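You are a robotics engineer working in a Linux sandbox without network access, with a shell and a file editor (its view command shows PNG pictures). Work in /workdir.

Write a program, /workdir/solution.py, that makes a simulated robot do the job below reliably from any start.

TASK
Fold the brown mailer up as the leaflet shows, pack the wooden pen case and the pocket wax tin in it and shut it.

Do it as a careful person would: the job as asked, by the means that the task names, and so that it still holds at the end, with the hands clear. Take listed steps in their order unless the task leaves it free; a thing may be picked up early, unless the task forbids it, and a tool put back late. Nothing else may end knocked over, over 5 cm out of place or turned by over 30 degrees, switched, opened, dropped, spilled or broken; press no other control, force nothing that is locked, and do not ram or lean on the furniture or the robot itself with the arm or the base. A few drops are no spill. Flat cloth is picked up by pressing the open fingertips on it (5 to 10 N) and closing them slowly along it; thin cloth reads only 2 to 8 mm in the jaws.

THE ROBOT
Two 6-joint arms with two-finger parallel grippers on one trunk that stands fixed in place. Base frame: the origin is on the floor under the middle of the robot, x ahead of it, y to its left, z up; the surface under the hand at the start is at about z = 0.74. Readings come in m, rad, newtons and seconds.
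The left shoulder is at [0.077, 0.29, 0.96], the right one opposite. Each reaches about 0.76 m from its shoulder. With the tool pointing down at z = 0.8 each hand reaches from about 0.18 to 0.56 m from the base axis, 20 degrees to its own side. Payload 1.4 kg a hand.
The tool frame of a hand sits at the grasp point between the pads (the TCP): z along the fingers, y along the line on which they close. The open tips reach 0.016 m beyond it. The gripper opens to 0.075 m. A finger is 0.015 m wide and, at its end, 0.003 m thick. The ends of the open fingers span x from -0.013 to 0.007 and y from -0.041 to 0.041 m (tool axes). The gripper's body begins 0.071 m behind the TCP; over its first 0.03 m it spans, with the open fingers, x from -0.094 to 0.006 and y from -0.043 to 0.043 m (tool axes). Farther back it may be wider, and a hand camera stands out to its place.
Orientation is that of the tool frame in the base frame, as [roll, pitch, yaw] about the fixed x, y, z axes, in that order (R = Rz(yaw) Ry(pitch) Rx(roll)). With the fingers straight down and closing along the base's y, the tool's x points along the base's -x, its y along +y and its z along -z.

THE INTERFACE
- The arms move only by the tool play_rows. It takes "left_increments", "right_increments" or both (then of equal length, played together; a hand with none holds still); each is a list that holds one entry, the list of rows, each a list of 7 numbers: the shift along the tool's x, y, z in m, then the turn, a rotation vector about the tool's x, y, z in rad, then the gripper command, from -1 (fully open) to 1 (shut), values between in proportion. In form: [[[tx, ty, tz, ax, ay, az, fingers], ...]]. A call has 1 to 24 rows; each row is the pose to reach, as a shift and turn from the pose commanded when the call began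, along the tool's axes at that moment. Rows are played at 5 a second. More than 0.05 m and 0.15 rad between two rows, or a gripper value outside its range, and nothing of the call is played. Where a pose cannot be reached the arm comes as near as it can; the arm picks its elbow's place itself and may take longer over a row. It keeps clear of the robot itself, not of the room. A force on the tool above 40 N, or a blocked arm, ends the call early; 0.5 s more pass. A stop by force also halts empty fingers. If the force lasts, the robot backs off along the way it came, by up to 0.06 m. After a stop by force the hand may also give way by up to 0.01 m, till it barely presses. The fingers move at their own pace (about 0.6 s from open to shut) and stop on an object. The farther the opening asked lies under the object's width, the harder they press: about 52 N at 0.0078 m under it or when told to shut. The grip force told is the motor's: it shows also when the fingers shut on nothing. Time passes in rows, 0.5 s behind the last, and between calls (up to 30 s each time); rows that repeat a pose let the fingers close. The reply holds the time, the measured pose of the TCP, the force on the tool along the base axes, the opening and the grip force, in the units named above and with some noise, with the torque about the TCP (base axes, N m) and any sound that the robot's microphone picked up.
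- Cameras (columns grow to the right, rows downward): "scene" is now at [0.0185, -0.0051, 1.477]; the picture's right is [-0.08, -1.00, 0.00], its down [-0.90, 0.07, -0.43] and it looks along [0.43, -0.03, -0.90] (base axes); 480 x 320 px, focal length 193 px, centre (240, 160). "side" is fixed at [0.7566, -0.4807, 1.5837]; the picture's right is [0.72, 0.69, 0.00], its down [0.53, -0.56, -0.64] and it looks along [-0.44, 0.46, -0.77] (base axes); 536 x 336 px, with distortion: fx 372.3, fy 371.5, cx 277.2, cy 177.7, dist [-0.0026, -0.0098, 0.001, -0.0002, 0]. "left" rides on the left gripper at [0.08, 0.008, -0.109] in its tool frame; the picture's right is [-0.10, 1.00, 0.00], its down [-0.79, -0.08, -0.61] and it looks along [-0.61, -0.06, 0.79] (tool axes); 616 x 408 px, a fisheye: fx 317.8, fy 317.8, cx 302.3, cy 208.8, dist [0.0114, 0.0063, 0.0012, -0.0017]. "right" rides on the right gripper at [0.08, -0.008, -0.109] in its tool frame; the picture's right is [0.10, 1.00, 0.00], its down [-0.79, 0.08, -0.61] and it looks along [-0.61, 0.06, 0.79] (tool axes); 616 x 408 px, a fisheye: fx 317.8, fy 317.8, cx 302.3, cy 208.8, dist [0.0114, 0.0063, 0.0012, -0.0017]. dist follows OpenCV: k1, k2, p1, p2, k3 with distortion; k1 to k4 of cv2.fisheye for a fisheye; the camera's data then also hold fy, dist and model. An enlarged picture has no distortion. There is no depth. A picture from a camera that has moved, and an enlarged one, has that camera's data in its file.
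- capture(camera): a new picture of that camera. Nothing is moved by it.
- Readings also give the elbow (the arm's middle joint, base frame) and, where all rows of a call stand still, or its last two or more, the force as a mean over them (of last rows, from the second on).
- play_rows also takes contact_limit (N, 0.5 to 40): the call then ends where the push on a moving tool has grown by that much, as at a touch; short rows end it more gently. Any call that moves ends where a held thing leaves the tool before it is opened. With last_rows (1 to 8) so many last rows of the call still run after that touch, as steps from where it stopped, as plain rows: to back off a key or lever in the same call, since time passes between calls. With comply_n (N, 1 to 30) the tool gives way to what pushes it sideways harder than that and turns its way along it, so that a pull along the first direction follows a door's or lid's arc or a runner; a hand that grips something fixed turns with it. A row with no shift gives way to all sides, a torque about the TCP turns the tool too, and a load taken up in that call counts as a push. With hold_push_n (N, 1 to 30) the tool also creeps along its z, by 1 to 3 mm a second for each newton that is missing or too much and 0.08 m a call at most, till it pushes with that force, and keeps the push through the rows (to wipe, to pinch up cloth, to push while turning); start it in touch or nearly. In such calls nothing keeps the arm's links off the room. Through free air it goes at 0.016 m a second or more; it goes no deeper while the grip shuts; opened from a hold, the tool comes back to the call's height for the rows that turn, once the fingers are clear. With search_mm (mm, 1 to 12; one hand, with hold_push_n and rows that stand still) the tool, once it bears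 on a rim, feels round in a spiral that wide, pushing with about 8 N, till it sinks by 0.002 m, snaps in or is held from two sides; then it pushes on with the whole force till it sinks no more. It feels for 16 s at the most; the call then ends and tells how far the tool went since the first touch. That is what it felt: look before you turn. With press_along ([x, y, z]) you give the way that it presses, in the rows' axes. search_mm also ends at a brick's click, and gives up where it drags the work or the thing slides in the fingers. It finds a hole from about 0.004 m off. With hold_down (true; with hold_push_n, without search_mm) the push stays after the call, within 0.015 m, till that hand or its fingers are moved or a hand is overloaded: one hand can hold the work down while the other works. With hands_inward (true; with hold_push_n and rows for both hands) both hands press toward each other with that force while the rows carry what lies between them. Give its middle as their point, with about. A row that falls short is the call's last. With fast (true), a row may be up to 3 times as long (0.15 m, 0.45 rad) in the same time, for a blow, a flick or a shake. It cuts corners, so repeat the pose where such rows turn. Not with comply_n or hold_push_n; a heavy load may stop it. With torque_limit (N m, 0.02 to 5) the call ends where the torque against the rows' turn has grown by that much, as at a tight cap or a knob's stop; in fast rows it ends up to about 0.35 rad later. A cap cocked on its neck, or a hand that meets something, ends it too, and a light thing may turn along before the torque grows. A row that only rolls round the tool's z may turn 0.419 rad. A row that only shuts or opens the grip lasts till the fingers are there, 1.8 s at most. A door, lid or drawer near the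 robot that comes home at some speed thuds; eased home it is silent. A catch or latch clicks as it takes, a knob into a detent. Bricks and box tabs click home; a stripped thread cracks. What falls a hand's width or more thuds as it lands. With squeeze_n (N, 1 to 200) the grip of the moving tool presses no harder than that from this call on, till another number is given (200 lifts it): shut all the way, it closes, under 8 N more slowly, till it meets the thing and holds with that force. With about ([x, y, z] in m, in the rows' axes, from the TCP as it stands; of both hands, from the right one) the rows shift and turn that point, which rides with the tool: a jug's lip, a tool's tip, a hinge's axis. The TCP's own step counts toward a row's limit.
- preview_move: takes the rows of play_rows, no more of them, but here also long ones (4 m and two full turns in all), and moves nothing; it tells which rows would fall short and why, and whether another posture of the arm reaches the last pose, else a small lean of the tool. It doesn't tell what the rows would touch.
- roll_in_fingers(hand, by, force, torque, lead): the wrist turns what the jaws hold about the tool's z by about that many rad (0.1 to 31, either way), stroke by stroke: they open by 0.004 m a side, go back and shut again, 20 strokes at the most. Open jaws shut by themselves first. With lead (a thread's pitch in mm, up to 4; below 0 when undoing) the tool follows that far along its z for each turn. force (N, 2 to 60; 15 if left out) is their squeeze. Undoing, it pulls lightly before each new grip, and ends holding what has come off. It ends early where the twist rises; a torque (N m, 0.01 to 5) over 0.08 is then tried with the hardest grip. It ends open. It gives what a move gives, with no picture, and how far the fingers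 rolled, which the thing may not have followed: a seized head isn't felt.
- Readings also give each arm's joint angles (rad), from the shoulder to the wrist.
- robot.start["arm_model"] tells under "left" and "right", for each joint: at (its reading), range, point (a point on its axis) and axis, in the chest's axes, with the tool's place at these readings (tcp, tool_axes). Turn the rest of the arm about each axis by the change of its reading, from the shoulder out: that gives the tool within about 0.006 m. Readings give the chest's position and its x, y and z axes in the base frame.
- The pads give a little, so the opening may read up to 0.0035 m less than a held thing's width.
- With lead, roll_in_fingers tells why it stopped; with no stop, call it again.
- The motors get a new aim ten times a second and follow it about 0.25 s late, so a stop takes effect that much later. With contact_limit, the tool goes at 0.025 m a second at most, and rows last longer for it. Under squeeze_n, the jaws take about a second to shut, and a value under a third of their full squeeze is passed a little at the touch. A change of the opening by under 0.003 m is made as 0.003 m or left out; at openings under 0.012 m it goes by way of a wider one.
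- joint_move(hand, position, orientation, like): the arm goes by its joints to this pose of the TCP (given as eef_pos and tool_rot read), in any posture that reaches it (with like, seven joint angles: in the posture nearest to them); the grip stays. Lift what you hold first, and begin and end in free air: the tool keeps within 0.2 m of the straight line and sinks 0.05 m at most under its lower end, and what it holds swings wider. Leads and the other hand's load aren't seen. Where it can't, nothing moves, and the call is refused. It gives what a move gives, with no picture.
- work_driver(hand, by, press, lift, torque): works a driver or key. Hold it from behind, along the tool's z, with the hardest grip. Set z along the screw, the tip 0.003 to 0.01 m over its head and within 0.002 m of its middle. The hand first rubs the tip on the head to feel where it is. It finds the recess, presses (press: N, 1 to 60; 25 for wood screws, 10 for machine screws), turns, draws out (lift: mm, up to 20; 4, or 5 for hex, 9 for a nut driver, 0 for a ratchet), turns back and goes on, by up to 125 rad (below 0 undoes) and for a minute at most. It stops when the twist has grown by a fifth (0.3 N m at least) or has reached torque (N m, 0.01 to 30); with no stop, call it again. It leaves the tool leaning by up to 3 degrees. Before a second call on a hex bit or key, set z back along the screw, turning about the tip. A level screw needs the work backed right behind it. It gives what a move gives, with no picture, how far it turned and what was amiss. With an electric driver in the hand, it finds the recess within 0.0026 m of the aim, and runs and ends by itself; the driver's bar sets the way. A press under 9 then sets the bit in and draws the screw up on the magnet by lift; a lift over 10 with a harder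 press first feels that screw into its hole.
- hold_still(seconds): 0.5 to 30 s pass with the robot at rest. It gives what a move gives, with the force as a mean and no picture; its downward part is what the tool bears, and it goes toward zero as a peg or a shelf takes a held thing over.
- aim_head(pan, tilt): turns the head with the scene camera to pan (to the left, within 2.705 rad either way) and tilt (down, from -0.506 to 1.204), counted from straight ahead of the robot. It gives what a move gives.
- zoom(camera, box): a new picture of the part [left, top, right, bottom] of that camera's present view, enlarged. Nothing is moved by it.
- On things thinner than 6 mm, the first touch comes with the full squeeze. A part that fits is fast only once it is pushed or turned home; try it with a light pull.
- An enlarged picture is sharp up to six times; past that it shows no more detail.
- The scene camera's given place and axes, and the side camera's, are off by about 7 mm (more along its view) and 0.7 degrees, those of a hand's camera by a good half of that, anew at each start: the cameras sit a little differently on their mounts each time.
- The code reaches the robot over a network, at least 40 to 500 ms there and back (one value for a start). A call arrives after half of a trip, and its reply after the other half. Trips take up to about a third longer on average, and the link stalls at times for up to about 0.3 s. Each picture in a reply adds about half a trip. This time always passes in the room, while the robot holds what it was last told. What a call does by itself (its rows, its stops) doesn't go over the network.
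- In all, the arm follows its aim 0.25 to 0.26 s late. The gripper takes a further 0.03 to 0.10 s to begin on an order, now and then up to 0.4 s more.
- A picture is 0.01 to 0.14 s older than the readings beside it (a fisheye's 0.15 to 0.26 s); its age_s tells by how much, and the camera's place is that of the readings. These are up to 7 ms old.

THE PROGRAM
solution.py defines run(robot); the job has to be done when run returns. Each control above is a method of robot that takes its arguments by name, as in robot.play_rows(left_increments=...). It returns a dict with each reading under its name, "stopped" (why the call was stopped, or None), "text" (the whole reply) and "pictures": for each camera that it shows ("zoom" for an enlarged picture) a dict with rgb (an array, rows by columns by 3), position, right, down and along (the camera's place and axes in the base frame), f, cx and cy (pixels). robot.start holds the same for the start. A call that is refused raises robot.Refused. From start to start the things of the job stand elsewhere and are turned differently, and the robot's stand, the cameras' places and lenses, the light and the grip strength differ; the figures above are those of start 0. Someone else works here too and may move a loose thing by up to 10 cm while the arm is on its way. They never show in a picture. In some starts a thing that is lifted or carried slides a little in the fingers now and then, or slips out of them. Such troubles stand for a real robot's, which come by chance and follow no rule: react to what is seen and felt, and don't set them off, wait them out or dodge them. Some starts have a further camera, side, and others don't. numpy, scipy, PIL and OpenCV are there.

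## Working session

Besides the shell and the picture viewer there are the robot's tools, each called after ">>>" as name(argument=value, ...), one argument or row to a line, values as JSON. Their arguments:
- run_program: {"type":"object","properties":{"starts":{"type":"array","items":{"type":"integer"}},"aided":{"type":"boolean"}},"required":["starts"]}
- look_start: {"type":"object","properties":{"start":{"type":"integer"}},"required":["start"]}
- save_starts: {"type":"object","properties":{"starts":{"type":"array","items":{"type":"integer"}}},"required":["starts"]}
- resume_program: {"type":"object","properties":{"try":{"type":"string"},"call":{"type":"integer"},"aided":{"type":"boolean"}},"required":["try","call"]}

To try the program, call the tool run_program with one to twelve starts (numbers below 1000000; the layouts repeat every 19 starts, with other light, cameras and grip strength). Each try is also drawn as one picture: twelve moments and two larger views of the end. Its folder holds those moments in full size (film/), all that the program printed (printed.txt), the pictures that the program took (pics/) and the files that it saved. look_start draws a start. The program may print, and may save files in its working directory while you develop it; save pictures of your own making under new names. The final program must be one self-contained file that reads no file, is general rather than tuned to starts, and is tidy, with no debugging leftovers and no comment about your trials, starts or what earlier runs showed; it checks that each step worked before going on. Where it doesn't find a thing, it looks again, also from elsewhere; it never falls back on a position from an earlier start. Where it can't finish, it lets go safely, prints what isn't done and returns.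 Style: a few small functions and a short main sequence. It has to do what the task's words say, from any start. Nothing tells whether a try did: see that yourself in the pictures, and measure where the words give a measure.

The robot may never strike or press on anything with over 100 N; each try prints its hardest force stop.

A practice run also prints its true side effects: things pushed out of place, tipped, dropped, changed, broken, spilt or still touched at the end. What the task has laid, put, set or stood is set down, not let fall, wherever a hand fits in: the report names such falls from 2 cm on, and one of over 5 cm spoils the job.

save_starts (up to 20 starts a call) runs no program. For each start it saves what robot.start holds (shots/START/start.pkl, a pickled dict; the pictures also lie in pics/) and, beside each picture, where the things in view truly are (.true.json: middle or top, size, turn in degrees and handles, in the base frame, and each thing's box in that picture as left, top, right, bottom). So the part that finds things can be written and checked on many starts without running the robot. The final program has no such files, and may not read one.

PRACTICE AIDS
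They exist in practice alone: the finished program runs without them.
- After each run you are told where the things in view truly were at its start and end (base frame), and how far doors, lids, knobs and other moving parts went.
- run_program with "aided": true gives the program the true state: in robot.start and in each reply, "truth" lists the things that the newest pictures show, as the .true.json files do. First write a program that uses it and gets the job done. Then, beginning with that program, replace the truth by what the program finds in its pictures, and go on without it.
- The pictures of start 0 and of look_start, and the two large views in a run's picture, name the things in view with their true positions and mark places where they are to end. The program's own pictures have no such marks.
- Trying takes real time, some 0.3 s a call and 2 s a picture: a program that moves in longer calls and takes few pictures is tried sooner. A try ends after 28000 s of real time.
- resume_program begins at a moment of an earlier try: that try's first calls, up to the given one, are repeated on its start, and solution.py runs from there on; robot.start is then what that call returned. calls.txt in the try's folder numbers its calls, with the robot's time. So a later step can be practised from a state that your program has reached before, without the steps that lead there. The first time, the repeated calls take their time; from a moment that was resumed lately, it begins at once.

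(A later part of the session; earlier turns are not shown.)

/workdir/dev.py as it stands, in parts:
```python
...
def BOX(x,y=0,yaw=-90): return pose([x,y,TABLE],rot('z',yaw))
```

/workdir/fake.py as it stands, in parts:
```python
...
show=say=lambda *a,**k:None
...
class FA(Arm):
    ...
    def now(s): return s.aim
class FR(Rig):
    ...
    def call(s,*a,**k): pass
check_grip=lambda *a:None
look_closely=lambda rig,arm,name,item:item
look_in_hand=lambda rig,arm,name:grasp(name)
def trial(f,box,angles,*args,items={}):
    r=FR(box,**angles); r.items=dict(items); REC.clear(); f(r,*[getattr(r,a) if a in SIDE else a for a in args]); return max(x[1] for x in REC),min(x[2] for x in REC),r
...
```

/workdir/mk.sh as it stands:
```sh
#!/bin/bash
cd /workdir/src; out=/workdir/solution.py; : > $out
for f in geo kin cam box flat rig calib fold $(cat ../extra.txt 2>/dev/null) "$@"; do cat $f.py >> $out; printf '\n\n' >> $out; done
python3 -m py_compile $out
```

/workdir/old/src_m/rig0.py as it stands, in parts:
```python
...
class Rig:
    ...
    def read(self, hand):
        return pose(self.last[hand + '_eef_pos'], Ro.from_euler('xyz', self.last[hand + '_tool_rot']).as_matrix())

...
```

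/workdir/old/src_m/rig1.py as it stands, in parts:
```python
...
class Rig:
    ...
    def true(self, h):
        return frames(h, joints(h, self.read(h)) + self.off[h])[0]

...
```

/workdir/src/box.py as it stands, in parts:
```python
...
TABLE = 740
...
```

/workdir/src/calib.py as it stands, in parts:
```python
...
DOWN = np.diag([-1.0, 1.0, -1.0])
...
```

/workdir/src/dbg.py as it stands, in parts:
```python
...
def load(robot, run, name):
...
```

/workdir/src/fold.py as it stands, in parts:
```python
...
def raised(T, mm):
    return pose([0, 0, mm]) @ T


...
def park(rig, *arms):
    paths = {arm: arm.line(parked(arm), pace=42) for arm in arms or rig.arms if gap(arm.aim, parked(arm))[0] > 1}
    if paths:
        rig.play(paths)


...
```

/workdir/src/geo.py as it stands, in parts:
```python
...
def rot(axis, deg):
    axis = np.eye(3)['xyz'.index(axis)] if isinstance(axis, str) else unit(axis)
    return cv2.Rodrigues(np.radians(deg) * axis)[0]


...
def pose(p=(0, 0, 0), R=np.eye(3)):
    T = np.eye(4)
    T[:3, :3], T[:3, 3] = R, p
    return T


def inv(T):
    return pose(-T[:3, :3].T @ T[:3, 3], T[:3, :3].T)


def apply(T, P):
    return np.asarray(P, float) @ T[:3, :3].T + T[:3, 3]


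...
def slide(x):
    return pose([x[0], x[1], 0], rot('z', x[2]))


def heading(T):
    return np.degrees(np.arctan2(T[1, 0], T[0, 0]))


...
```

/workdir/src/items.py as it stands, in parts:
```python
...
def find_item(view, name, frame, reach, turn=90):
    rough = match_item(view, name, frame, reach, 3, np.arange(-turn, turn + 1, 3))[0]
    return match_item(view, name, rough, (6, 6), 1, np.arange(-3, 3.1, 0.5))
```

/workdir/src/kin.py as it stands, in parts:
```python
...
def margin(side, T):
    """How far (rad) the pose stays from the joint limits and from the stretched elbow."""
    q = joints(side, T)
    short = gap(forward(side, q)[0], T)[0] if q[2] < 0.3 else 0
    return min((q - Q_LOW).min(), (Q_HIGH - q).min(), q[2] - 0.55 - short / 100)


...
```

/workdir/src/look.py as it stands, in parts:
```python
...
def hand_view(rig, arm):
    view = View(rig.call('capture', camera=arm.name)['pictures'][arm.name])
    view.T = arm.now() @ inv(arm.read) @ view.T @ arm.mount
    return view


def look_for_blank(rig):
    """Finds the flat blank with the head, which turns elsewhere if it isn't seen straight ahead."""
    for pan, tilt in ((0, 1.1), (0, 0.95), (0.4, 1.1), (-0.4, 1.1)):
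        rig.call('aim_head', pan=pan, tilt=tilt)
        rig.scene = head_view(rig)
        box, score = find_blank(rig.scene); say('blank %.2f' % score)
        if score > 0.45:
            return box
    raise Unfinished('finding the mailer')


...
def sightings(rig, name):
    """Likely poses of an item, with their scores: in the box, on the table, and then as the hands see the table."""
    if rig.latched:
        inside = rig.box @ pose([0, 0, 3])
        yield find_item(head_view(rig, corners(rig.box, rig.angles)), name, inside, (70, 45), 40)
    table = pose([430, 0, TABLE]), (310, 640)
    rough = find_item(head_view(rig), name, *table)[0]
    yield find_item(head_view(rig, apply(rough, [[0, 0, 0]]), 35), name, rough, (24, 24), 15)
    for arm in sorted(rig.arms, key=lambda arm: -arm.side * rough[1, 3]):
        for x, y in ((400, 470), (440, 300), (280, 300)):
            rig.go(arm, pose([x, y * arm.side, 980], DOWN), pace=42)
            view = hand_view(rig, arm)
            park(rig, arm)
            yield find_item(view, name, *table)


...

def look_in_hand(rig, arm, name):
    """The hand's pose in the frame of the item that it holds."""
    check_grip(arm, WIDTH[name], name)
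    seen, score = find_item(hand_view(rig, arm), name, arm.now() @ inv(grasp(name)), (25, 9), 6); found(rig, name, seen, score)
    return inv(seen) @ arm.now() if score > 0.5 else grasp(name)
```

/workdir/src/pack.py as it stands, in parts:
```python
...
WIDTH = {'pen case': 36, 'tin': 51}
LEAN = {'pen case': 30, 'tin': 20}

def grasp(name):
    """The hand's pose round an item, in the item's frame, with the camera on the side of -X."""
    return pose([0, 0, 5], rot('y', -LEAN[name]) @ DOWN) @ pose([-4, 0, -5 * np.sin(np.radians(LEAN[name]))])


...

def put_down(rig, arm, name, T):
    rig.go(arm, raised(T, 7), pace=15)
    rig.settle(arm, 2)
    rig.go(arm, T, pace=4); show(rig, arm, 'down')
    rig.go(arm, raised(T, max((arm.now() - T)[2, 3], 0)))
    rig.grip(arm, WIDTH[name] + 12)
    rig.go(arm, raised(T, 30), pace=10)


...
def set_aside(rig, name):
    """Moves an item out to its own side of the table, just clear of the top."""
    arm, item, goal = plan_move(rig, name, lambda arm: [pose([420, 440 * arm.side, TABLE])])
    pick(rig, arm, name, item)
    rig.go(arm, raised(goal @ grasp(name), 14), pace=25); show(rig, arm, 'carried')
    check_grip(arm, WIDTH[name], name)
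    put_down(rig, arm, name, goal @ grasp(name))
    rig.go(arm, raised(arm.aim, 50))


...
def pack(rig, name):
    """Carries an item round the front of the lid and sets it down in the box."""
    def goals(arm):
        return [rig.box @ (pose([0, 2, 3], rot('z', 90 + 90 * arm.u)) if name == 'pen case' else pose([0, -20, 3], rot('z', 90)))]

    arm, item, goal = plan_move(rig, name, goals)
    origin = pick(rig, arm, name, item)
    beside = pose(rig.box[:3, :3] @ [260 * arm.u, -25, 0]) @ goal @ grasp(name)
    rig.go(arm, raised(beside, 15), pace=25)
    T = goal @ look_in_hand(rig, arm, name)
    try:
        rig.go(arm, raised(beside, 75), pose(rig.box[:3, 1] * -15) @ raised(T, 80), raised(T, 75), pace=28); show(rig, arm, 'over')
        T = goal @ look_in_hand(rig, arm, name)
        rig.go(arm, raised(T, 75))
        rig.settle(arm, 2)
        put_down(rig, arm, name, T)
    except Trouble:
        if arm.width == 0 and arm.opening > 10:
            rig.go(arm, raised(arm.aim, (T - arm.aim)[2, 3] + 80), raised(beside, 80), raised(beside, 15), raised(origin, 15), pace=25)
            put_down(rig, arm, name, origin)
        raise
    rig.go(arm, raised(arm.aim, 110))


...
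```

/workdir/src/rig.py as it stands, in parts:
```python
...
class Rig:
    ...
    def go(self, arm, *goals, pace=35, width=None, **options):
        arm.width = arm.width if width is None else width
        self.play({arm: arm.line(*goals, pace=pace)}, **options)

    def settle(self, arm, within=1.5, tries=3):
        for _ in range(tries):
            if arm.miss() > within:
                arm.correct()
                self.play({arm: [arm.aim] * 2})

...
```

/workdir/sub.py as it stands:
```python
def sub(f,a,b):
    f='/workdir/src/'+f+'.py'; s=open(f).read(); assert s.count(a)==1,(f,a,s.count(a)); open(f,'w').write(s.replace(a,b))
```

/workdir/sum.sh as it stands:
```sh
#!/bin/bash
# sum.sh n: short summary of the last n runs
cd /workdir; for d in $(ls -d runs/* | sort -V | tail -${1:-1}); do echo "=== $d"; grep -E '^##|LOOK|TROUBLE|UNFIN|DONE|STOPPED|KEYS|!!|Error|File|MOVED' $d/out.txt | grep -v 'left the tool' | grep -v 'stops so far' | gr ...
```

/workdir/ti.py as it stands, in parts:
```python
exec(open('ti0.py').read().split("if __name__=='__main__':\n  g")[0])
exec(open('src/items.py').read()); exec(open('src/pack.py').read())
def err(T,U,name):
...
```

```bash
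cd /workdir && cut -c1-700 $(ls -d runs/* | sort -V | tail -1)/out.txt
```

```text
plan -90.00000000000001
{'stopped': None, 'text': "left hand would fall short: row 3 (row 3: the arm would meet the robot's body; short by 0.028 m and 0.0 rad; no clear posture reaches the last pose from here; it does with the tool turned by [0.0, 0.262, 0.0] rad about the base axes)", 'left hand would fall short': "row 3 (row 3: the arm would meet the robot's body; short by 0.028 m and 0.0 rad; no clear posture reaches the last pose from here; it does with the tool turned by [0.0, 0.262, 0.0] rad about the base axes)"}
0 m 0.39 [ 89.5 206.  288.9] ["row 3: the arm would meet the robot's body; short by 0.028 m and 0.0 rad; no clear posture reaches the last pose from here; it does with the tool turned by [0.0, 0.262, 0.0] rad about the base axes"]
15 m 0.43 [ 94.  206.5 286.6] ["row 3: the arm would meet the robot's body; short by 0.028 m and 0.0 rad; no clear posture reaches the last pose from here; it does with the tool turned by [-0.07, 0.244, 0.0] rad about the base axes"]
30 m 0.47 [107.3 208.2 280. ] ["row 3: the arm would meet the robot's body; short by 0.027 m and 0.0 rad; no clear posture reaches the last pose from here; it does with the tool turned by [-0.14, 0.227, 0.0] rad about the base axes"]
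45 m 0.43 [128.6 210.9 269.6] ["row 3: the arm would meet the robot's body; short by 0.051 m and 0.0 rad; no clear posture reaches the last pose from here; it does with the tool turned by [-0.192, 0.192, 0.0] rad about the base axes"]
60 m 0.15 [156.2 214.5 255.9] ["row 2: the arm would meet the robot's body; short by 0.004 m and 0.0 rad; no clear posture reaches the last pose from here; it does with the tool turned by [-0.07, 0.244, 0.07] rad about the base axes"]
-150 m 0.11 [338.7 237.8 166. ] ["row 3: the arm would meet the robot's body; short by 0.042 m and 0.0 rad; no clear posture reaches the last pose from here"]
-135 m 0.38 [317.4 235.1 176.4] ["row 3: the arm would meet the robot's body; short by 0.052 m and 0.0 rad; no clear posture reaches the last pose from here; it does with the tool turned by [0.349, 0.349, -0.175] rad about the base axes"]
-120 m 0.48 [289.8 231.5 190.1] ["row 3: the arm would meet the robot's body; short by 0.055 m and 0.0 rad; no clear posture reaches the last pose from here; it does with the tool turned by [0.244, 0.419, -0.175] rad about the base axes"]
-105 m 0.44 [257.6 227.4 206. ] ["row 3: the arm would meet the robot's body; short by 0.052 m and 0.0 rad; no clear posture reaches the last pose from here; it does with the tool turned by [-0.14, 0.209, -0.07] rad about the base axes"]
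-90 m 0.39 [223. 223. 223.] ["row 3: the arm would meet the robot's body; short by 0.055 m and 0.0 rad; no clear posture reaches the last pose from here; it does with the tool turned by [0.0, 0.244, -0.087] rad about the base axes"]
-75 m 0.36 [188.4 218.6 240. ] ["row 2: the arm would meet the robot's body; short by 0.007 m and 0.0 rad; no clear posture reaches the last pose from here; it does with the tool turned by [-0.07, 0.244, -0.087] rad about the base axes"]
-60 m 0.34 [156.2 214.5 255.9] ["row 2: the arm would meet the robot's body; short by 0.006 m and 0.0 rad; no clear posture reaches the last pose from here; it does with the tool turned by [-0.122, 0.209, -0.087] rad about the base axes"]
-45 m 0.33 [128.6 210.9 269.6] ["row 3: the arm would meet the robot's body; short by 0.053 m and 0.0 rad; no clear posture reaches the last pose from here; it does with the tool turned by [0.192, 0.192, 0.0] rad about the base axes"]
-30 m 0.34 [107.3 208.2 280. ] ["row 3: the arm would meet the robot's body; short by 0.029 m and 0.0 rad; no clear posture reaches the last pose from here; it does with the tool turned by [0.122, 0.227, 0.0] rad about the base axes"]
-15 m 0.36 [ 94.  206.5 286.6] ["row 3: the arm would meet the robot's body; short by 0.029 m and 0.0 rad; no clear posture reaches the last pose from here; it does with the tool turned by [0.07, 0.244, 0.0] rad about the base axes"]
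 box-0,+0,-0
STATE end call 114
```

```bash
cd /workdir && python3 - <<'E'
import json,glob
for s in range(19):
    f=glob.glob(f'shots/{s}/pics/*scene*.true.json')+glob.glob(f'shots/{s}/*scene*.true.json')
    d=json.load(open(f[0])); d=d if isinstance(d,list) else d.get('things',d)
    o={}
    for f in glob.glob(f'shots/{s}/**/*.true.json',recursive=True):
        d=json.load(open(f)); d=d if isinstance(d,list) else d.get('things',d)
        for t in d: o[t['name']]=t
    print(s,*['%s %d,%d,%d'%(k[:3],o[k]['centre'][0]*1000,o[k]['centre'][1]*1000,o[k]['yaw']) for k in ('brown mailer','wooden pen case','pocket wax tin') if k in o],sep=' | ')
E
ls runs/080_start4/pics | head -40 | tr '\n' ' '
```

```text
0 | bro 368,-59,118 | woo 342,-305,48 | poc 373,333,-54
1 | bro 460,-1,-90 | woo 541,-450,-139 | poc 590,239,50
2 | bro 320,-12,-112 | woo 464,-359,-121 | poc 360,274,-146
3 | bro 280,19,-116 | woo 442,-284,14 | poc 260,337,-70
4 | bro 319,-26,-118 | woo 489,-323,89 | poc 215,151,122
5 | bro 304,71,-81 | woo 396,-252,43 | poc 427,306,-113
6 | bro 279,38,-79 | woo 428,-215,75 | poc 400,462,-120
7 | bro 389,54,-110 | woo 513,-333,112 | poc 412,376,33
8 | bro 314,-37,-119 | woo 581,-398,-3 | poc 303,249,-26
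9 | bro 466,34,-60 | woo 515,-293,63 | poc 484,287,-41
10 | bro 330,-75,-65 | woo 548,-292,152 | poc 385,184,154
11 | bro 319,-72,-118 | woo 482,-352,95 | poc 524,225,-117
12 | bro 409,-20,-69 | woo 356,-307,-23 | poc 475,335,130
13 | bro 351,-37,-113 | woo 497,-336,-144 | poc 355,334,133
14 | bro 415,169,-99 | woo 546,-199,156 | poc 476,464,130
15 | bro 350,56,-104 | woo 527,-205,79 | poc 469,436,-19
16 | bro 491,-49,88 | woo 369,-378,63 | poc 549,339,68
17 | bro 389,115,-136 | woo 376,-150,111 | poc 313,411,109
18 | bro 333,7,-122 | woo 516,-309,93 | poc 429,295,-140
000_left.json 000_left.png 000_right.json 000_right.png 000_scene.json 000_scene.png 000_side.json 000_side.png 008_scene.json 008_scene.png 011_left.json 011_left.png 013_left.json 013_left.png 016_left.json 016_left.png 018_left.json 018_left.png 021_left.json 021_left.png 023_left.json 023_left.png 026_left.json 026_left.png 028_left.json 028_left.png 033_right.json 033_right.png 035_right.json 035_right.png 038_right.json 038_right.png 040_right.json 040_right.png 043_right.json 043_right.png 045_right.json 045_right.png 048_right.json 048_right.png 
```

View /workdir/runs/080_start4/film.png

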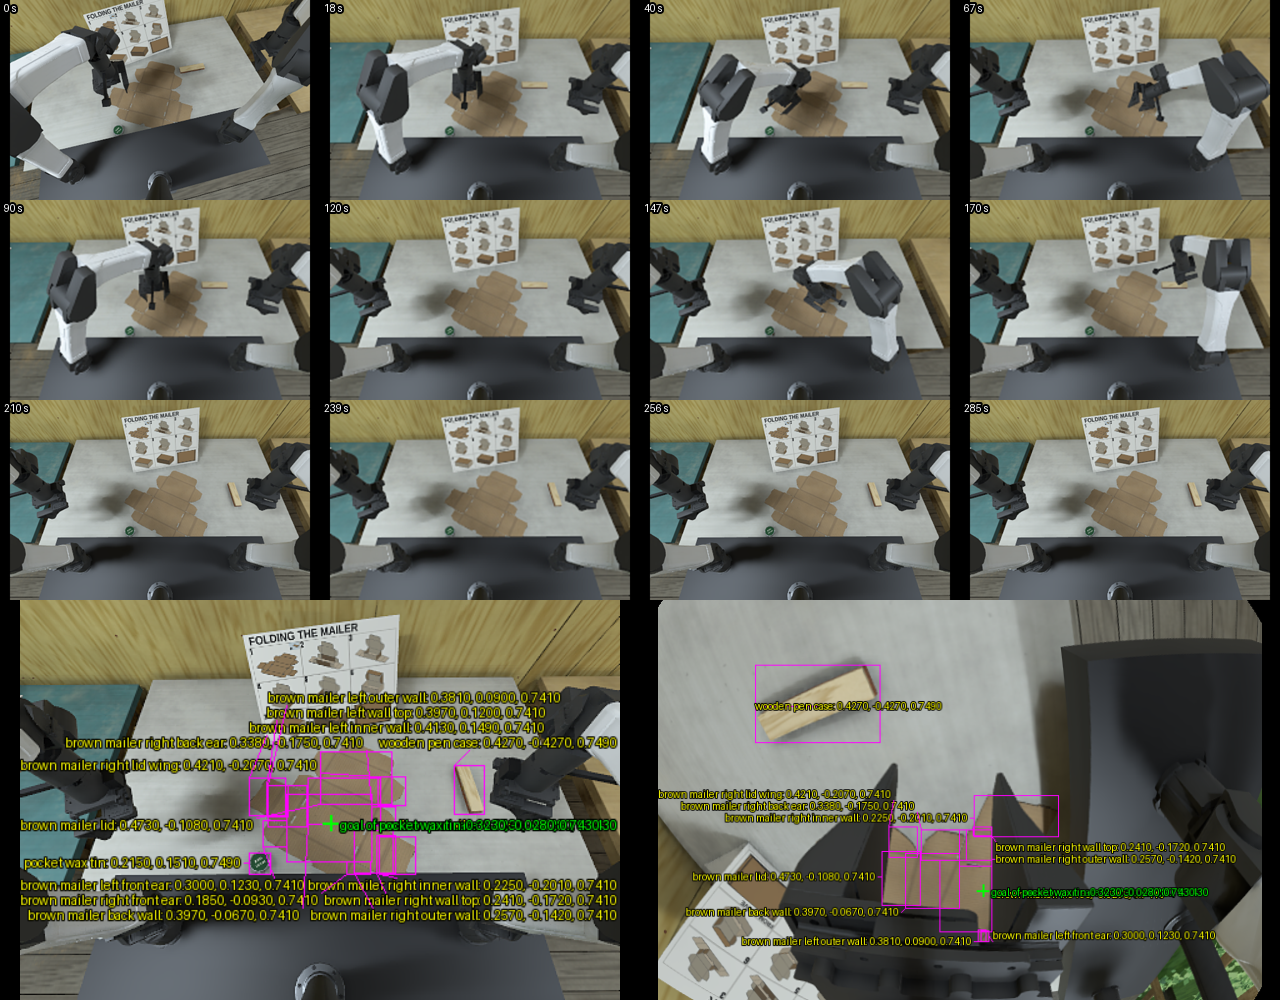

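```bash
cd /workdir && python3 - <<'E'
from sub import sub
sub('look','''        rig.call('aim_head', pan=pan, tilt=tilt)
''','''        rig.call('aim_head', pan=pan, tilt=tilt)
        rig.call('hold_still', seconds=1)
''')
s=open('src/pack.py').read()
a=s.index('def grasp(name):'); b=s.index('def put_down')
s=s[:a]+'''def grasp(lean):
    """The hand's pose round an item, in the item's frame; it leans toward its camera, on the side of -X."""
    return pose([0, 0, 5], rot('y', -lean) @ DOWN) @ pose([np.interp(lean, [-15, 15], [6, -4]), 0, -5 * np.sin(np.radians(abs(lean)))])


def plan_move(rig, name, goals, leans):
    """The arm, its grasp and the item's first and last pose that keep best clear of joint limits and the platform."""
    def room(arm, T):
        camera, body, bulge = apply(T, [[100, 0, -125], [-44, 0, -150], [-94, 0, -75]])[:, 0]
        return min(min(camera - 175, body - 240, bulge - 175) / 150, *(margin(arm.side, raised(T, z)) for z in (0, 60)))

    plans = []
    turnings = [rig.items[name] @ slide([0, 0, a]) for a in range(0, 360, 15 if name == 'tin' else 180)]
    for arm in rig.arms:
        for k, grip in enumerate(map(grasp, leans)):
            first, last = (max(poses, key=lambda T: room(arm, T @ grip)) for poses in (turnings, goals(arm)))
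            merit = min(room(arm, first @ grip), room(arm, last @ grip), 0.25) + arm.side * first[1, 3] / 1000 - k / 50
            plans.append((merit, arm, grip, first, last))
    return max(plans, key=lambda plan: plan[0])[1:]


def pick(rig, arm, name, item, grip):
    rig.go(arm, raised(item @ grip, 130), raised(item @ grip, 55), width=75)
    rig.settle(arm, 2)
    T = look_closely(rig, arm, name, item) @ grip
    rig.go(arm, raised(T, 30), pace=20)
    rig.go(arm, T, pace=12)
    rig.settle(arm, 2); show(rig, arm, 'round')
    rig.grip(arm, 0, 30); show(rig, arm, 'gripped')
    check_grip(arm, WIDTH[name], name)
    rig.go(arm, raised(T, 12), pace=8)
    return T


'''+s[b:]
open('src/pack.py','w').write(s)
sub('pack','''    arm, item, goal = plan_move(rig, name, lambda arm: [pose([420, 440 * arm.side, TABLE])])
    pick(rig, arm, name, item)
    rig.go(arm, raised(goal @ grasp(name), 14), pace=25); show(rig, arm, 'carried')
    check_grip(arm, WIDTH[name], name)
    put_down(rig, arm, name, goal @ grasp(name))
''','''    def goals(arm):
        return [pose([420, 440 * arm.side, TABLE], rot('z', -a * arm.side)) for a in ((0, 45, 90) if name == 'tin' else [0])]

    arm, grip, item, goal = plan_move(rig, name, goals, (LEAN[name], 0, -15, -30))
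    pick(rig, arm, name, item, grip)
    rig.go(arm, raised(goal @ grip, 14), pace=25); show(rig, arm, 'carried')
    check_grip(arm, WIDTH[name], name)
    put_down(rig, arm, name, goal @ grip)
''')
sub('pack','''    arm, item, goal = plan_move(rig, name, goals)
    origin = pick(rig, arm, name, item)
    beside = pose(rig.box[:3, :3] @ [260 * arm.u, -25, 0]) @ goal @ grasp(name)
    rig.go(arm, raised(beside, 15), pace=25)
    T = goal @ look_in_hand(rig, arm, name)
''','''    arm, grip, item, goal = plan_move(rig, name, goals, [LEAN[name]])
    origin = pick(rig, arm, name, item, grip)
    beside = pose(rig.box[:3, :3] @ [260 * arm.u, -25, 0]) @ goal @ grip
    rig.go(arm, raised(beside, 15), pace=25)
    T = goal @ look_in_hand(rig, arm, name, grip)
''')
sub('pack','''        T = goal @ look_in_hand(rig, arm, name)
        rig.go(arm, raised(T, 75))''','''        T = goal @ look_in_hand(rig, arm, name, grip)
        rig.go(arm, raised(T, 75))''')
sub('look','''def look_in_hand(rig, arm, name):''','''def look_in_hand(rig, arm, name, grip):''')
sub('look','''arm.now() @ inv(grasp(name)), (25, 9), 6)''','''arm.now() @ inv(grip), (25, 9), 6)''')
sub('look','''if score > 0.5 else grasp(name)''','''if score > 0.5 else grip''')
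sub('look','''    for arm in sorted(rig.arms, key=lambda arm: -arm.side * rough[1, 3]):
        for x, y in ((400, 470), (440, 300), (280, 300)):
            rig.go(arm, pose([x, y * arm.side, 980], DOWN), pace=42)
            view = hand_view(rig, arm)
            park(rig, arm)
            yield find_item(view, name, *table)
''','''    for x, y, spin in ((265, 420, 68), (360, 480, 20), (400, 300, 68)):
        for arm in rig.arms:
            rig.go(arm, pose([x, y * arm.side, 960], rot('z', -spin * arm.side) @ DOWN), pace=42)
            view = hand_view(rig, arm)
            park(rig, arm)
            yield find_item(view, name, *table)
''')
E
sed -i "s/^look_in_hand=.*/look_in_hand=lambda rig,arm,name,grip:grip/" fake.py
cat > t8.py <<'E'
exec(open('fake.py').read().split("if __name__")[0])
_pm=plan_move
def plan_move(rig,name,goals,leans):
    p=_pm(rig,name,goals,leans); global P; P=p; return p
for name,cases in (('tin',[(x,y,0) for x in (185,215,250,290,450,600,680) for y in (150,280,400)]),('pen case',[(x,-y,a) for x,y in ((260,300),(350,150),(350,380),(540,200),(580,400),(660,350)) for a in (0,45,90,135)])):
    for x,y,a in cases:
        lean,m,r=trial(set_aside,BOX(388),{},name,items={name:pose([x,y,TABLE],rot('z',a))})
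        arm,grip,first,last=P; T=first@grip
        print('%d,%d,%d: %s lean%.0f h%.0f>%.0f bend%.0f m%.2f'%(x,y,a,arm.name[0],np.degrees(np.arcsin(grip[0,2])),heading(first),heading(last),lean,m),apply(T,[[100,0,-125],[-44,0,-150]])[:,0].round())
E
python3 t8.py
```

```text
185,150,0: l lean-30 h60>-90 bend0 m0.24 [171. 240.]
185,280,0: l lean-30 h60>-90 bend0 m0.22 [171. 240.]
185,400,0: l lean-30 h60>-90 bend0 m0.20 [171. 240.]
215,150,0: l lean-30 h60>-90 bend0 m0.23 [201. 270.]
215,280,0: l lean-30 h60>-90 bend0 m0.22 [201. 270.]
215,400,0: l lean-30 h60>-90 bend0 m0.18 [201. 270.]
250,150,0: l lean-15 h60>-45 bend0 m0.31 [215. 288.]
250,280,0: l lean-15 h60>-45 bend0 m0.31 [215. 288.]
250,400,0: l lean-15 h60>-45 bend0 m0.31 [215. 288.]
290,150,0: l lean20 h-120>-45 bend0 m0.31 [357. 293.]
290,280,0: l lean20 h-90>-45 bend0 m0.33 [290. 290.]
290,400,0: l lean20 h105>-45 bend0 m0.34 [325. 292.]
450,150,0: l lean20 h-30>-45 bend0 m0.35 [334. 444.]
450,280,0: l lean20 h-30>-45 bend0 m0.36 [334. 444.]
450,400,0: l lean20 h30>-45 bend0 m0.35 [334. 444.]
600,150,0: l lean-30 h-135>-90 bend0 m0.15 [620. 523.]
600,280,0: l lean20 h0>-45 bend1 m0.14 [466. 593.]
600,400,0: l lean20 h15>-45 bend3 m0.13 [471. 593.]
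680,150,0: l lean-30 h-150>-90 bend21 m0.04 [704. 585.]
680,280,0: l lean-30 h-135>-90 bend21 m0.10 [700. 603.]
680,400,0: l lean-30 h150>-90 bend30 m-0.50 [704. 585.]
260,-300,0: r lean-15 h0>0 bend0 m0.14 [190. 336.]
260,-300,45: r lean-15 h45>0 bend0 m0.14 [211. 314.]
260,-300,90: r lean30 h90>0 bend0 m0.20 [260. 260.]
260,-300,135: r lean-15 h-45>0 bend0 m0.14 [211. 314.]
350,-150,0: r lean0 h0>0 bend0 m0.33 [249. 393.]
350,-150,45: r lean30 h45>0 bend0 m0.34 [246. 325.]
350,-150,90: r lean30 h90>0 bend0 m0.32 [350. 350.]
350,-150,135: r lean30 h-45>0 bend0 m0.35 [246. 325.]
350,-380,0: r lean0 h0>0 bend0 m0.34 [249. 393.]
350,-380,45: r lean30 h45>0 bend0 m0.36 [246. 325.]
350,-380,90: r lean30 h-90>0 bend0 m0.35 [350. 350.]
350,-380,135: r lean30 h-45>0 bend0 m0.35 [246. 325.]
540,-200,0: r lean30 h0>0 bend0 m0.36 [393. 505.]
540,-200,45: r lean30 h45>0 bend0 m0.34 [436. 515.]
540,-200,90: r lean30 h90>0 bend0 m0.23 [540. 540.]
540,-200,135: r lean30 h-45>0 bend0 m0.36 [436. 515.]
580,-400,0: r lean30 h0>0 bend0 m0.37 [433. 545.]
580,-400,45: r lean30 h45>0 bend0 m0.29 [476. 555.]
580,-400,90: r lean30 h-90>0 bend5 m0.11 [580. 580.]
580,-400,135: r lean30 h-45>0 bend0 m0.36 [476. 555.]
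660,-350,0: r lean30 h0>0 bend4 m0.12 [513. 625.]
660,-350,45: r lean-15 h-135>0 bend30 m-0.46 [709. 606.]
660,-350,90: r lean30 h-90>0 bend22 m0.10 [660. 660.]
660,-350,135: r lean-15 h135>0 bend23 m0.02 [709. 606.]
```

```bash
cd /workdir && python3 - <<'E'
from sub import sub
sub('pack','min(camera - 175, body - 240, bulge - 175)','min(camera - 175, 610 - camera, body - 240, bulge - 175)')
E
python3 t8.py | grep -E '^(600|680|580|660)'; ./mk.sh dbg go
```

```text
600,150,0: l lean20 h-15>-45 bend5 m0.11 [471. 593.]
600,280,0: l lean20 h0>-45 bend1 m0.14 [466. 593.]
600,400,0: l lean20 h15>-45 bend3 m0.13 [471. 593.]
680,150,0: l lean-30 h120>-90 bend30 m-0.51 [694. 625.]
680,280,0: l lean-30 h120>-90 bend30 m-0.46 [694. 625.]
680,400,0: l lean-30 h-120>-90 bend21 m0.06 [694. 625.]
580,-400,0: r lean30 h0>0 bend0 m0.37 [433. 545.]
580,-400,45: r lean30 h45>0 bend0 m0.29 [476. 555.]
580,-400,90: r lean30 h-90>0 bend5 m0.11 [580. 580.]
580,-400,135: r lean30 h-45>0 bend0 m0.36 [476. 555.]
660,-350,0: r lean30 h0>0 bend4 m0.12 [513. 625.]
660,-350,45: r lean30 h45>0 bend11 m0.11 [556. 635.]
660,-350,90: r lean30 h-90>0 bend22 m0.10 [660. 660.]
660,-350,135: r lean30 h-45>0 bend9 m0.12 [556. 635.]
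```

>>> run_program(
  starts=[0,3,4,6],
  aided=true,
)

```text
start 0: the program ran to its end; ended at 1280 s after 683 calls; force stops 0; side effects: none; picture: runs/082_start0/film.png
truly, at the start (base frame, m): brown mailer middle [0.368, -0.059, 0.741], turned 118.0 degrees; wooden pen case middle [0.342, -0.305, 0.749], turned 48.0 degrees; brown mailer inside top [0.365, -0.061, 0.743], turned 118.0 degrees; pocket wax tin middle [0.373, 0.333, 0.749], turned -54.0 degrees; brown mailer right inner wall middle [0.274, 0.116, 0.741], turned to 0.0 degrees (shut 90.0, open 0.0); brown mailer right wall top middle [0.289, 0.087, 0.741], turned to 0.0 degrees (shut 90.0, open 0.0); brown mailer back wall middle [0.291, -0.101, 0.741], turned to -0.0 degrees (shut 90.0, open 0.0); brown mailer right outer wall middle [0.306, 0.057, 0.741], turned to -0.0 degrees (shut 90.0, open 0.0); brown mailer right front ear middle [0.386, 0.091, 0.741], turned to -0.0 degrees (shut 90.0, open 0.0); brown mailer left back ear middle [0.351, -0.208, 0.741], turned to 0.0 degrees (shut 90.0, open 0.0); brown mailer lid middle [0.215, -0.142, 0.741], turned to -0.0 degrees (shut 90.0, open 0.0); brown mailer left lid wing middle [0.268, -0.241, 0.741], turned to 0.0 degrees (shut 90.0, open 0.0); brown mailer right back ear middle [0.233, 0.008, 0.741], turned to 0.0 degrees (shut 90.0, open 0.0); brown mailer left outer wall middle [0.431, -0.174, 0.741], turned to -0.0 degrees (shut 90.0, open 0.0); brown mailer left wall top middle [0.447, -0.204, 0.741], turned to 0.0 degrees (shut 90.0, open 0.0); brown mailer right lid wing middle [0.161, -0.044, 0.741], turned to 0.0 degrees (shut 90.0, open 0.0)
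truly, at the end (base frame, m): brown mailer middle [0.398, 0.0, 0.741], turned -93.0 degrees; wooden pen case middle [0.429, 0.001, 0.752], turned 90.0 degrees; brown mailer inside top [0.402, 0.0, 0.743], turned -93.0 degrees; pocket wax tin middle [0.373, -0.001, 0.752], turned -90.0 degrees; brown mailer right wall top middle [0.392, -0.098, 0.802], turned to 91.4 degrees (shut 90.0, open 0.0); brown mailer left wall top middle [0.404, 0.098, 0.803], turned to 87.9 degrees (shut 90.0, open 0.0); brown mailer left front ear middle [0.371, 0.099, 0.771], turned to 89.5 degrees (shut 90.0, open 0.0); brown mailer right front ear middle [0.36, -0.096, 0.771], turned to 89.5 degrees (shut 90.0, open 0.0); brown mailer right outer wall middle [0.392, -0.101, 0.772], turned to 89.6 degrees (shut 90.0, open 0.0); brown mailer left outer wall middle [0.404, 0.101, 0.772], turned to 89.5 degrees (shut 90.0, open 0.0); brown mailer right inner wall middle [0.393, -0.094, 0.772], turned to 87.9 degrees (shut 90.0, open 0.0); brown mailer left inner wall middle [0.404, 0.094, 0.773], turned to 91.4 degrees (shut 90.0, open 0.0); brown mailer right lid wing middle [0.394, -0.085, 0.778], turned to 100.3 degrees (shut 90.0, open 0.0); brown mailer right back ear middle [0.424, -0.099, 0.77], turned to 89.5 degrees (shut 90.0, open 0.0); brown mailer left lid wing middle [0.404, 0.085, 0.778], turned to 100.3 degrees (shut 90.0, open 0.0); brown mailer left back ear middle [0.435, 0.096, 0.77], turned to 89.5 degrees (shut 90.0, open 0.0)
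truly, parts that move: brown mailer right inner wall turns from 90 (shut) to 0 (open) degrees: 0 at the start, -0.1 to 110.6 on the way, 87.9 at the end; brown mailer right wall top turns from 90 (shut) to 0 (open) degrees: 0 at the start, -0.3 to 99.5 on the way, 91.4 at the end; brown mailer back wall turns from 90 (shut) to 0 (open) degrees: -0 at the start, -0 to 143.9 on the way, 90.9 at the end; brown mailer right outer wall turns from 90 (shut) to 0 (open) degrees: -0 at the start, -0 to 90.4 on the way, 89.6 at the end; brown mailer right front ear turns from 90 (shut) to 0 (open) degrees: -0 at the start, -24.7 to 152.5 on the way, 89.5 at the end; brown mailer left back ear turns from 90 (shut) to 0 (open) degrees: 0 at the start, -20.6 to 151.7 on the way, 89.5 at the end; brown mailer lid turns from 90 (shut) to 0 (open) degrees: -0 at the start, -44.9 to 91.5 on the way, 91.5 at the end; brown mailer left lid wing turns from 90 (shut) to 0 (open) degrees: 0 at the start, -7.4 to 172 on the way, 100.3 at the end

start 3: the program ran to its end; ended at 1400 s after 681 calls; force stops 0; side effects: none; picture: runs/082_start3/film.png
truly, at the start (base frame, m): brown mailer middle [0.28, 0.019, 0.741], turned -116.0 degrees; wooden pen case middle [0.442, -0.284, 0.749], turned 14.0 degrees; brown mailer inside top [0.284, 0.017, 0.743], turned -116.0 degrees; pocket wax tin middle [0.26, 0.337, 0.749], turned -70.0 degrees; brown mailer left inner wall middle [0.366, 0.198, 0.741], turned to 0.0 degrees (shut 90.0, open 0.0); brown mailer left wall top middle [0.352, 0.168, 0.741], turned to 0.0 degrees (shut 90.0, open 0.0); brown mailer right back ear middle [0.304, -0.129, 0.741], turned to 0.0 degrees (shut 90.0, open 0.0); brown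 mailer left outer wall middle [0.337, 0.138, 0.741], turned to -0.0 degrees (shut 90.0, open 0.0); brown mailer right lid wing middle [0.389, -0.158, 0.741], turned to 0.0 degrees (shut 90.0, open 0.0); brown mailer left front ear middle [0.255, 0.168, 0.741], turned to -0.0 degrees (shut 90.0, open 0.0); brown mailer back wall middle [0.359, -0.019, 0.741], turned to -0.0 degrees (shut 90.0, open 0.0); brown mailer right outer wall middle [0.223, -0.099, 0.741], turned to -0.0 degrees (shut 90.0, open 0.0); brown mailer right wall top middle [0.208, -0.13, 0.741], turned to 0.0 degrees (shut 90.0, open 0.0); brown mailer left back ear middle [0.411, 0.092, 0.741], turned to 0.0 degrees (shut 90.0, open 0.0); brown mailer lid middle [0.437, -0.057, 0.741], turned to -0.0 degrees (shut 90.0, open 0.0); brown mailer right inner wall middle [0.193, -0.16, 0.741], turned to 0.0 degrees (shut 90.0, open 0.0)
truly, at the end (base frame, m): brown mailer middle [0.402, 0.017, 0.741], turned -90.0 degrees; wooden pen case middle [0.438, 0.013, 0.752], turned 91.0 degrees; brown mailer inside top [0.406, 0.017, 0.743], turned -90.0 degrees; pocket wax tin middle [0.377, 0.018, 0.752], turned 142.0 degrees; brown mailer left wall top middle [0.402, 0.115, 0.802], turned to 92.4 degrees (shut 90.0, open 0.0); brown mailer left front ear middle [0.37, 0.115, 0.771], turned to 89.5 degrees (shut 90.0, open 0.0); brown mailer left outer wall middle [0.402, 0.118, 0.772], turned to 89.6 degrees (shut 90.0, open 0.0); brown mailer right wall top middle [0.401, -0.081, 0.802], turned to 92.7 degrees (shut 90.0, open 0.0); brown mailer right front ear middle [0.369, -0.08, 0.771], turned to 89.5 degrees (shut 90.0, open 0.0); brown mailer left inner wall middle [0.402, 0.111, 0.772],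 turned to 86.9 degrees (shut 90.0, open 0.0); brown mailer left lid wing middle [0.403, 0.103, 0.778], turned to 100.7 degrees (shut 90.0, open 0.0); brown mailer right outer wall middle [0.401, -0.084, 0.772], turned to 89.6 degrees (shut 90.0, open 0.0); brown mailer left back ear middle [0.434, 0.115, 0.77], turned to 89.5 degrees (shut 90.0, open 0.0); brown mailer right inner wall middle [0.401, -0.077, 0.772], turned to 86.6 degrees (shut 90.0, open 0.0); brown mailer right lid wing middle [0.402, -0.068, 0.778], turned to 100.6 degrees (shut 90.0, open 0.0); brown mailer right back ear middle [0.433, -0.081, 0.77], turned to 89.5 degrees (shut 90.0, open 0.0)
truly, parts that move: brown mailer left inner wall turns from 90 (shut) to 0 (open) degrees: 0 at the start, 0 to 111 on the way, 86.9 at the end; brown mailer left wall top turns from 90 (shut) to 0 (open) degrees: 0 at the start, 0 to 94.8 on the way, 92.4 at the end; brown mailer right back ear turns from 90 (shut) to 0 (open) degrees: 0 at the start, -17.4 to 150.4 on the way, 89.5 at the end; brown mailer left outer wall turns from 90 (shut) to 0 (open) degrees: -0 at the start, -0 to 90.7 on the way, 89.6 at the end; brown mailer right lid wing turns from 90 (shut) to 0 (open) degrees: 0 at the start, 0 to 172 on the way, 100.6 at the end; brown mailer left front ear turns from 90 (shut) to 0 (open) degrees: -0 at the start, -26.8 to 148.2 on the way, 89.5 at the end; brown mailer back wall turns from 90 (shut) to 0 (open) degrees: -0 at the start, -0 to 142.8 on the way, 90.9 at the end; brown mailer right outer wall turns from 90 (shut) to 0 (open) degrees: -0 at the start, -0 to 90.4 on the way, 89.6 at the end

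start 4: the program ran to its end; ended at 1543 s after 702 calls; force stops 0; side effects: none; picture: runs/082_start4/film.png
truly, at the start (base frame, m): brown mailer middle [0.319, -0.026, 0.741], turned -118.0 degrees; wooden pen case middle [0.489, -0.323, 0.749], turned 89.0 degrees; brown mailer inside top [0.323, -0.028, 0.743], turned -118.0 degrees; pocket wax tin middle [0.215, 0.151, 0.749], turned 122.0 degrees; brown mailer left front ear middle [0.3, 0.123, 0.741], turned to -0.0 degrees (shut 90.0, open 0.0); brown mailer left outer wall middle [0.381, 0.09, 0.741], turned to -0.0 degrees (shut 90.0, open 0.0); brown mailer left wall top middle [0.397, 0.12, 0.741], turned to 0.0 degrees (shut 90.0, open 0.0); brown mailer front wall middle [0.242, 0.016, 0.741], turned to 0.0 degrees (shut 90.0, open 0.0); brown mailer left inner wall middle [0.413, 0.149, 0.741], turned to 0.0 degrees (shut 90.0, open 0.0); brown mailer left back ear middle [0.453, 0.042, 0.741], turned to 0.0 degrees (shut 90.0, open 0.0); brown mailer back wall middle [0.397, -0.067, 0.741], turned to -0.0 degrees (shut 90.0, open 0.0); brown mailer right front ear middle [0.185, -0.093, 0.741], turned to -0.0 degrees (shut 90.0, open 0.0); brown mailer left lid wing middle [0.526, -0.01, 0.741], turned to 0.0 degrees (shut 90.0, open 0.0); brown mailer right outer wall middle [0.257, -0.142, 0.741], turned to -0.0 degrees (shut 90.0, open 0.0); brown mailer lid middle [0.473, -0.108, 0.741], turned to -0.0 degrees (shut 90.0, open 0.0); brown mailer right back ear middle [0.338, -0.175, 0.741], turned to 0.0 degrees (shut 90.0, open 0.0)
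truly, at the end (base frame, m): brown mailer middle [0.39, 0.017, 0.741], turned -89.0 degrees; wooden pen case middle [0.428, 0.02, 0.752], turned -89.0 degrees; brown mailer inside top [0.394, 0.017, 0.743], turned -89.0 degrees; pocket wax tin middle [0.371, 0.017, 0.752], turned -74.0 degrees; brown mailer left wall top middle [0.389, 0.115, 0.803], turned to 89.5 degrees (shut 90.0, open 0.0); brown mailer left front ear middle [0.356, 0.114, 0.771], turned to 89.5 degrees (shut 90.0, open 0.0); brown mailer right wall top middle [0.392, -0.08, 0.802], turned to 92.6 degrees (shut 90.0, open 0.0); brown mailer left outer wall middle [0.388, 0.118, 0.772], turned to 89.5 degrees (shut 90.0, open 0.0); brown mailer left inner wall middle [0.389, 0.111, 0.773], turned to 89.9 degrees (shut 90.0, open 0.0); brown mailer right outer wall middle [0.392, -0.084, 0.772], turned to 89.6 degrees (shut 90.0, open 0.0); brown mailer right inner wall middle [0.392, -0.076, 0.772], turned to 86.8 degrees (shut 90.0, open 0.0); brown mailer left lid wing middle [0.39, 0.097, 0.78], turned to 117.4 degrees (shut 90.0, open 0.0); brown mailer left back ear middle [0.42, 0.116, 0.77], turned to 89.5 degrees (shut 90.0, open 0.0); brown mailer right lid wing middle [0.393, -0.068, 0.778], turned to 100.8 degrees (shut 90.0, open 0.0); brown mailer right back ear middle [0.424, -0.08, 0.77], turned to 89.5 degrees (shut 90.0, open 0.0)
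truly, parts that move: brown mailer left front ear turns from 90 (shut) to 0 (open) degrees: -0 at the start, -36.6 to 150 on the way, 89.5 at the end; brown mailer left outer wall turns from 90 (shut) to 0 (open) degrees: -0 at the start, -0 to 90.4 on the way, 89.5 at the end; brown mailer left wall top turns from 90 (shut) to 0 (open) degrees: 0 at the start, 0 to 98.3 on the way, 89.5 at the end; brown mailer front wall turns from 90 (shut) to 0 (open) degrees: 0 at the start, 0 to 148.5 on the way, 89.3 at the end; brown mailer left inner wall turns from 90 (shut) to 0 (open) degrees: 0 at the start, 0 to 110.9 on the way, 89.9 at the end; brown mailer left back ear turns from 90 (shut) to 0 (open) degrees: 0 at the start, -23 to 149.8 on the way, 89.5 at the end; brown mailer back wall turns from 90 (shut) to 0 (open) degrees: -0 at the start, -0.1 to 144.8 on the way, 90.9 at the end; brown mailer right front ear turns from 90 (shut) to 0 (open) degrees: -0 at the start, -36.6 to 153.1 on the way, 89.5 at the end

start 6: the program ran to its end; ended at 743 s after 387 calls; force stops 1, the hardest at 40 N; side effects: none; picture: runs/082_start6/film.png
truly, at the start (base frame, m): brown mailer middle [0.279, 0.038, 0.741], turned -79.0 degrees; wooden pen case middle [0.428, -0.215, 0.749], turned 75.0 degrees; brown mailer inside top [0.283, 0.039, 0.743], turned -79.0 degrees; pocket wax tin middle [0.4, 0.462, 0.749], turned -120.0 degrees; brown mailer right outer wall middle [0.305, -0.09, 0.741], turned to -0.0 degrees (shut 90.0, open 0.0); brown mailer right front ear middle [0.218, -0.099, 0.741], turned to -0.0 degrees (shut 90.0, open 0.0); brown mailer front wall middle [0.193, 0.021, 0.741], turned to 0.0 degrees (shut 90.0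, open 0.0); brown mailer right wall top middle [0.312, -0.124, 0.741], turned to 0.0 degrees (shut 90.0, open 0.0); brown mailer right back ear middle [0.388, -0.065, 0.741], turned to 0.0 degrees (shut 90.0, open 0.0); brown mailer left back ear middle [0.339, 0.176, 0.741], turned to 0.0 degrees (shut 90.0, open 0.0); brown mailer left lid wing middle [0.428, 0.183, 0.741], turned to 0.0 degrees (shut 90.0, open 0.0); brown mailer right inner wall middle [0.318, -0.156, 0.741], turned to 0.0 degrees (shut 90.0, open 0.0); brown mailer back wall middle [0.365, 0.056, 0.741], turned to -0.0 degrees (shut 90.0, open 0.0); brown mailer left inner wall middle [0.239, 0.233, 0.741], turned to 0.0 degrees (shut 90.0, open 0.0); brown mailer left wall top middle [0.246, 0.2, 0.741], turned to 0.0 degrees (shut 90.0, open 0.0); brown mailer left outer wall middle [0.253, 0.167, 0.741], turned to -0.0 degrees (shut 90.0, open 0.0)
truly, at the end (base frame, m): brown mailer middle [0.321, -0.012, 0.797], turned -88.0 degrees; wooden pen case middle [0.434, -0.435, 0.749], turned 2.0 degrees; brown mailer inside top [0.324, -0.012, 0.793], turned -88.0 degrees; pocket wax tin middle [0.4, 0.462, 0.749], turned -120.0 degrees; brown mailer right inner wall middle [0.33, -0.21, 0.798], turned to 0.6 degrees (shut 90.0, open 0.0); brown mailer right wall top middle [0.328, -0.177, 0.797], turned to 0.8 degrees (shut 90.0, open 0.0); brown mailer right outer wall middle [0.326, -0.143, 0.797], turned to 1.3 degrees (shut 90.0, open 0.0); brown mailer right front ear middle [0.345, -0.11, 0.84], turned to 87.8 degrees (shut 90.0, open 0.0); brown mailer left wall top middle [0.367, 0.127, 0.811], turned to 50.1 degrees (shut 90.0, open 0.0); brown mailer left outer wall middle [0.341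, 0.108, 0.803], turned to 52.0 degrees (shut 90.0, open 0.0); brown mailer left front ear middle [0.339, 0.088, 0.84], turned to 85.0 degrees (shut 90.0, open 0.0); brown mailer left inner wall middle [0.379, 0.098, 0.814], turned to 62.4 degrees (shut 90.0, open 0.0); brown mailer right back ear middle [0.366, -0.109, 0.77], turned to 88.9 degrees (shut 90.0, open 0.0); brown mailer left back ear middle [0.361, 0.089, 0.77], turned to 84.4 degrees (shut 90.0, open 0.0); brown mailer right lid wing middle [0.458, -0.12, 0.746], turned to 1.3 degrees (shut 90.0, open 0.0); brown mailer front wall middle [0.333, -0.011, 0.864], turned to 82.7 degrees (shut 90.0, open 0.0)
truly, parts that move: brown mailer right outer wall turns from 90 (shut) to 0 (open) degrees: -0 at the start, -0 to 1.3 on the way, 1.3 at the end; brown mailer right front ear turns from 90 (shut) to 0 (open) degrees: -0 at the start, -26.4 to 152.7 on the way, 87.8 at the end; brown mailer front wall turns from 90 (shut) to 0 (open) degrees: 0 at the start, 0 to 145.8 on the way, 82.7 at the end; brown mailer right wall top turns from 90 (shut) to 0 (open) degrees: 0 at the start, -0.1 to 0.8 on the way, 0.8 at the end; brown mailer right back ear turns from 90 (shut) to 0 (open) degrees: 0 at the start, -23.7 to 154.5 on the way, 88.9 at the end; brown mailer left back ear turns from 90 (shut) to 0 (open) degrees: 0 at the start, -23.7 to 149.5 on the way, 84.4 at the end; brown mailer left lid wing turns from 90 (shut) to 0 (open) degrees: 0 at the start, 0 to 12.1 on the way, 1.1 at the end; brown mailer right inner wall turns from 90 (shut) to 0 (open) degrees: 0 at the start, 0 to 0.6 on the way, 0.6 at the end
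```

```bash
cd /workdir && ./sum.sh 4
```

```text
=== runs/082_start0
setting the pen case aside @84 -> setting the tin aside @112 -> moving @138 ->box-34,-0,-7 moving @158 ->box-17,+8,-4 moving @175 ->box-8,+4,-1 lifting the tuck @192 ->tuck23 lifting the front @208 ->front20/15 front wall @225 ->front87 tuck16/21 back wall @253 ->front75 back83 lid-13 tuck22 moving @282 ->front83 back80 box+5,+5,-1 moving @295 -> left ears @307 ->front72 back70 lfe82 lbe89 right ears @334 ->back66 rfe87 rbe91 left side wall @361 ->front81 lo6 box-10,-8,-3 left side wall @375 click, click ->back90 lo89 lt43 li76 left side wall @418 ->li23 right side wall @430 ->ro10/14 rt6 right side wall @444 click, click ->ro88 rt99 right side wall @479 ->rt20 packing the pen case @494 ->tuck17 making room for the tin @523 ->box-3,+9,-2 packing the tin @541 -> tuck @571 ->lid-19 tuck65 left wing @595 ->lw101 right wing @626 ->rw101 box+0,+7,-1 moving @655 ->box-5,+4,+0 shutting the lid @665 ->lid94 tuck89 q82 box+0,-3,-3 DONE 

=== runs/082_start3
setting the pen case aside @86 -> setting the tin aside @111 -> moving @140 ->box-1,+16,+9 moving @161 ->box+0,+4,+3 lifting the tuck @178 ->tuck15 lifting the front @197 ->front21/16 front wall @216 ->front87 box+7,+3,-1 back wall @244 ->front75 back86/82 lid-15/-11 tuck20 q85 moving @274 ->front83 moving @286 ->box-5,+5,+0 left ears @297 ->front74 back72/68 lfe85 lbe87 right ears @324 ->rfe89 rbe89 left side wall @351 ->front84 lo13 left side wall @364 click, click ->back93/87 lo89 lt84 li27 left side wall @403 ->li19 right side wall @415 ->ro10/14 rt7 q90 right side wall @429 click, click ->ro88 rt102 q89 right side wall @462 ->rt52 ri55 packing the pen case @477 494 KEYS {'the right forearm leant on something, up to 4 N': ''} ->lid-9 tuck15 making room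 for the tin @506 ->box-3,+13,-3 moving @523 ->q90 box-3,+6,+1 packing the tin @533 -> tuck @565 ->lid-17 tuck64 left wing @593 ->lw101 right wing @625 ->rw102 shutting the lid @655 ->lid87/92 tuck89 DONE 

=== runs/082_start4
setting the pen case aside @86 -> setting the tin aside @115 -> moving @140 ->box+28,+1,+10 moving @160 -> lifting the tuck @177 ->tuck16 lifting the front @193 ->front16 front wall @211 ->front89 back wall @237 ->front75 back83 lid-12 q84 moving @266 ->front85 back79 lbe-11 box+1,+5,+1 moving @278 -> left ears @289 ->front75 back70 lfe87 lbe89 right ears @316 ->rfe88 rbe91 left side wall @344 ->front85 lo12 box-2,+6,-0 left side wall @358 click, click ->back90 lo90 lt108 left side wall @398 ->lt94 right side wall @410 ->ro7/14 rt11 right side wall @424 click, click ->ro89 rt105 ri108 right side wall @458 ->rt109 ri98 q89 packing the pen case @473 ->q89 making room for the tin @503 ->q90 box-2,+9,-2 packing the tin @521 -> tuck @555 ->lid-17 tuck63/67 q88 left wing @579 ->lw83 q88 left wing @612 ->lw98/103 q87 moving @633 ->rw4/0 q89 box-2,+6,+1 right wing @644 ->rw99 q87 box-1,+5,+1 shutting the lid @676 ->lid88 tuck89 box-1,-4,-3 DONE 

=== runs/082_start6
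setting the pen case aside @86 -> moving @111 ->box-59,-7,-18 moving @131 139 STOPPED row 2 (right hand): 40 N ->box+41,+16,+20 moving @148 ->box-1,+9,-4 lifting the tuck @165 ->tuck21 lifting the front @181 ->front17 front wall @197 ->front88 back wall @225 ->front71 back80 lid-5/-10 tuck18/22 q88 moving @253 ->front84 lbe-10 moving @265 ->box+5,+5,-0 left ears @275 ->front73 back67 lfe87 lbe88 right ears @303 ->rfe87 rbe89 left side wall @329 ->front84 lo15 left side wall @343 370 !! right hand out of reach, (row 7: the arm would meet the other arm; short by 0.009 m and 0.0 rad) TROUBLE a pose was out of reach ->front62/83 back110/80 lo73/52 li11 q51 box+11,+5,+1 ERR+4,+80,-1 UNFINISHED finding the mailer again 
```

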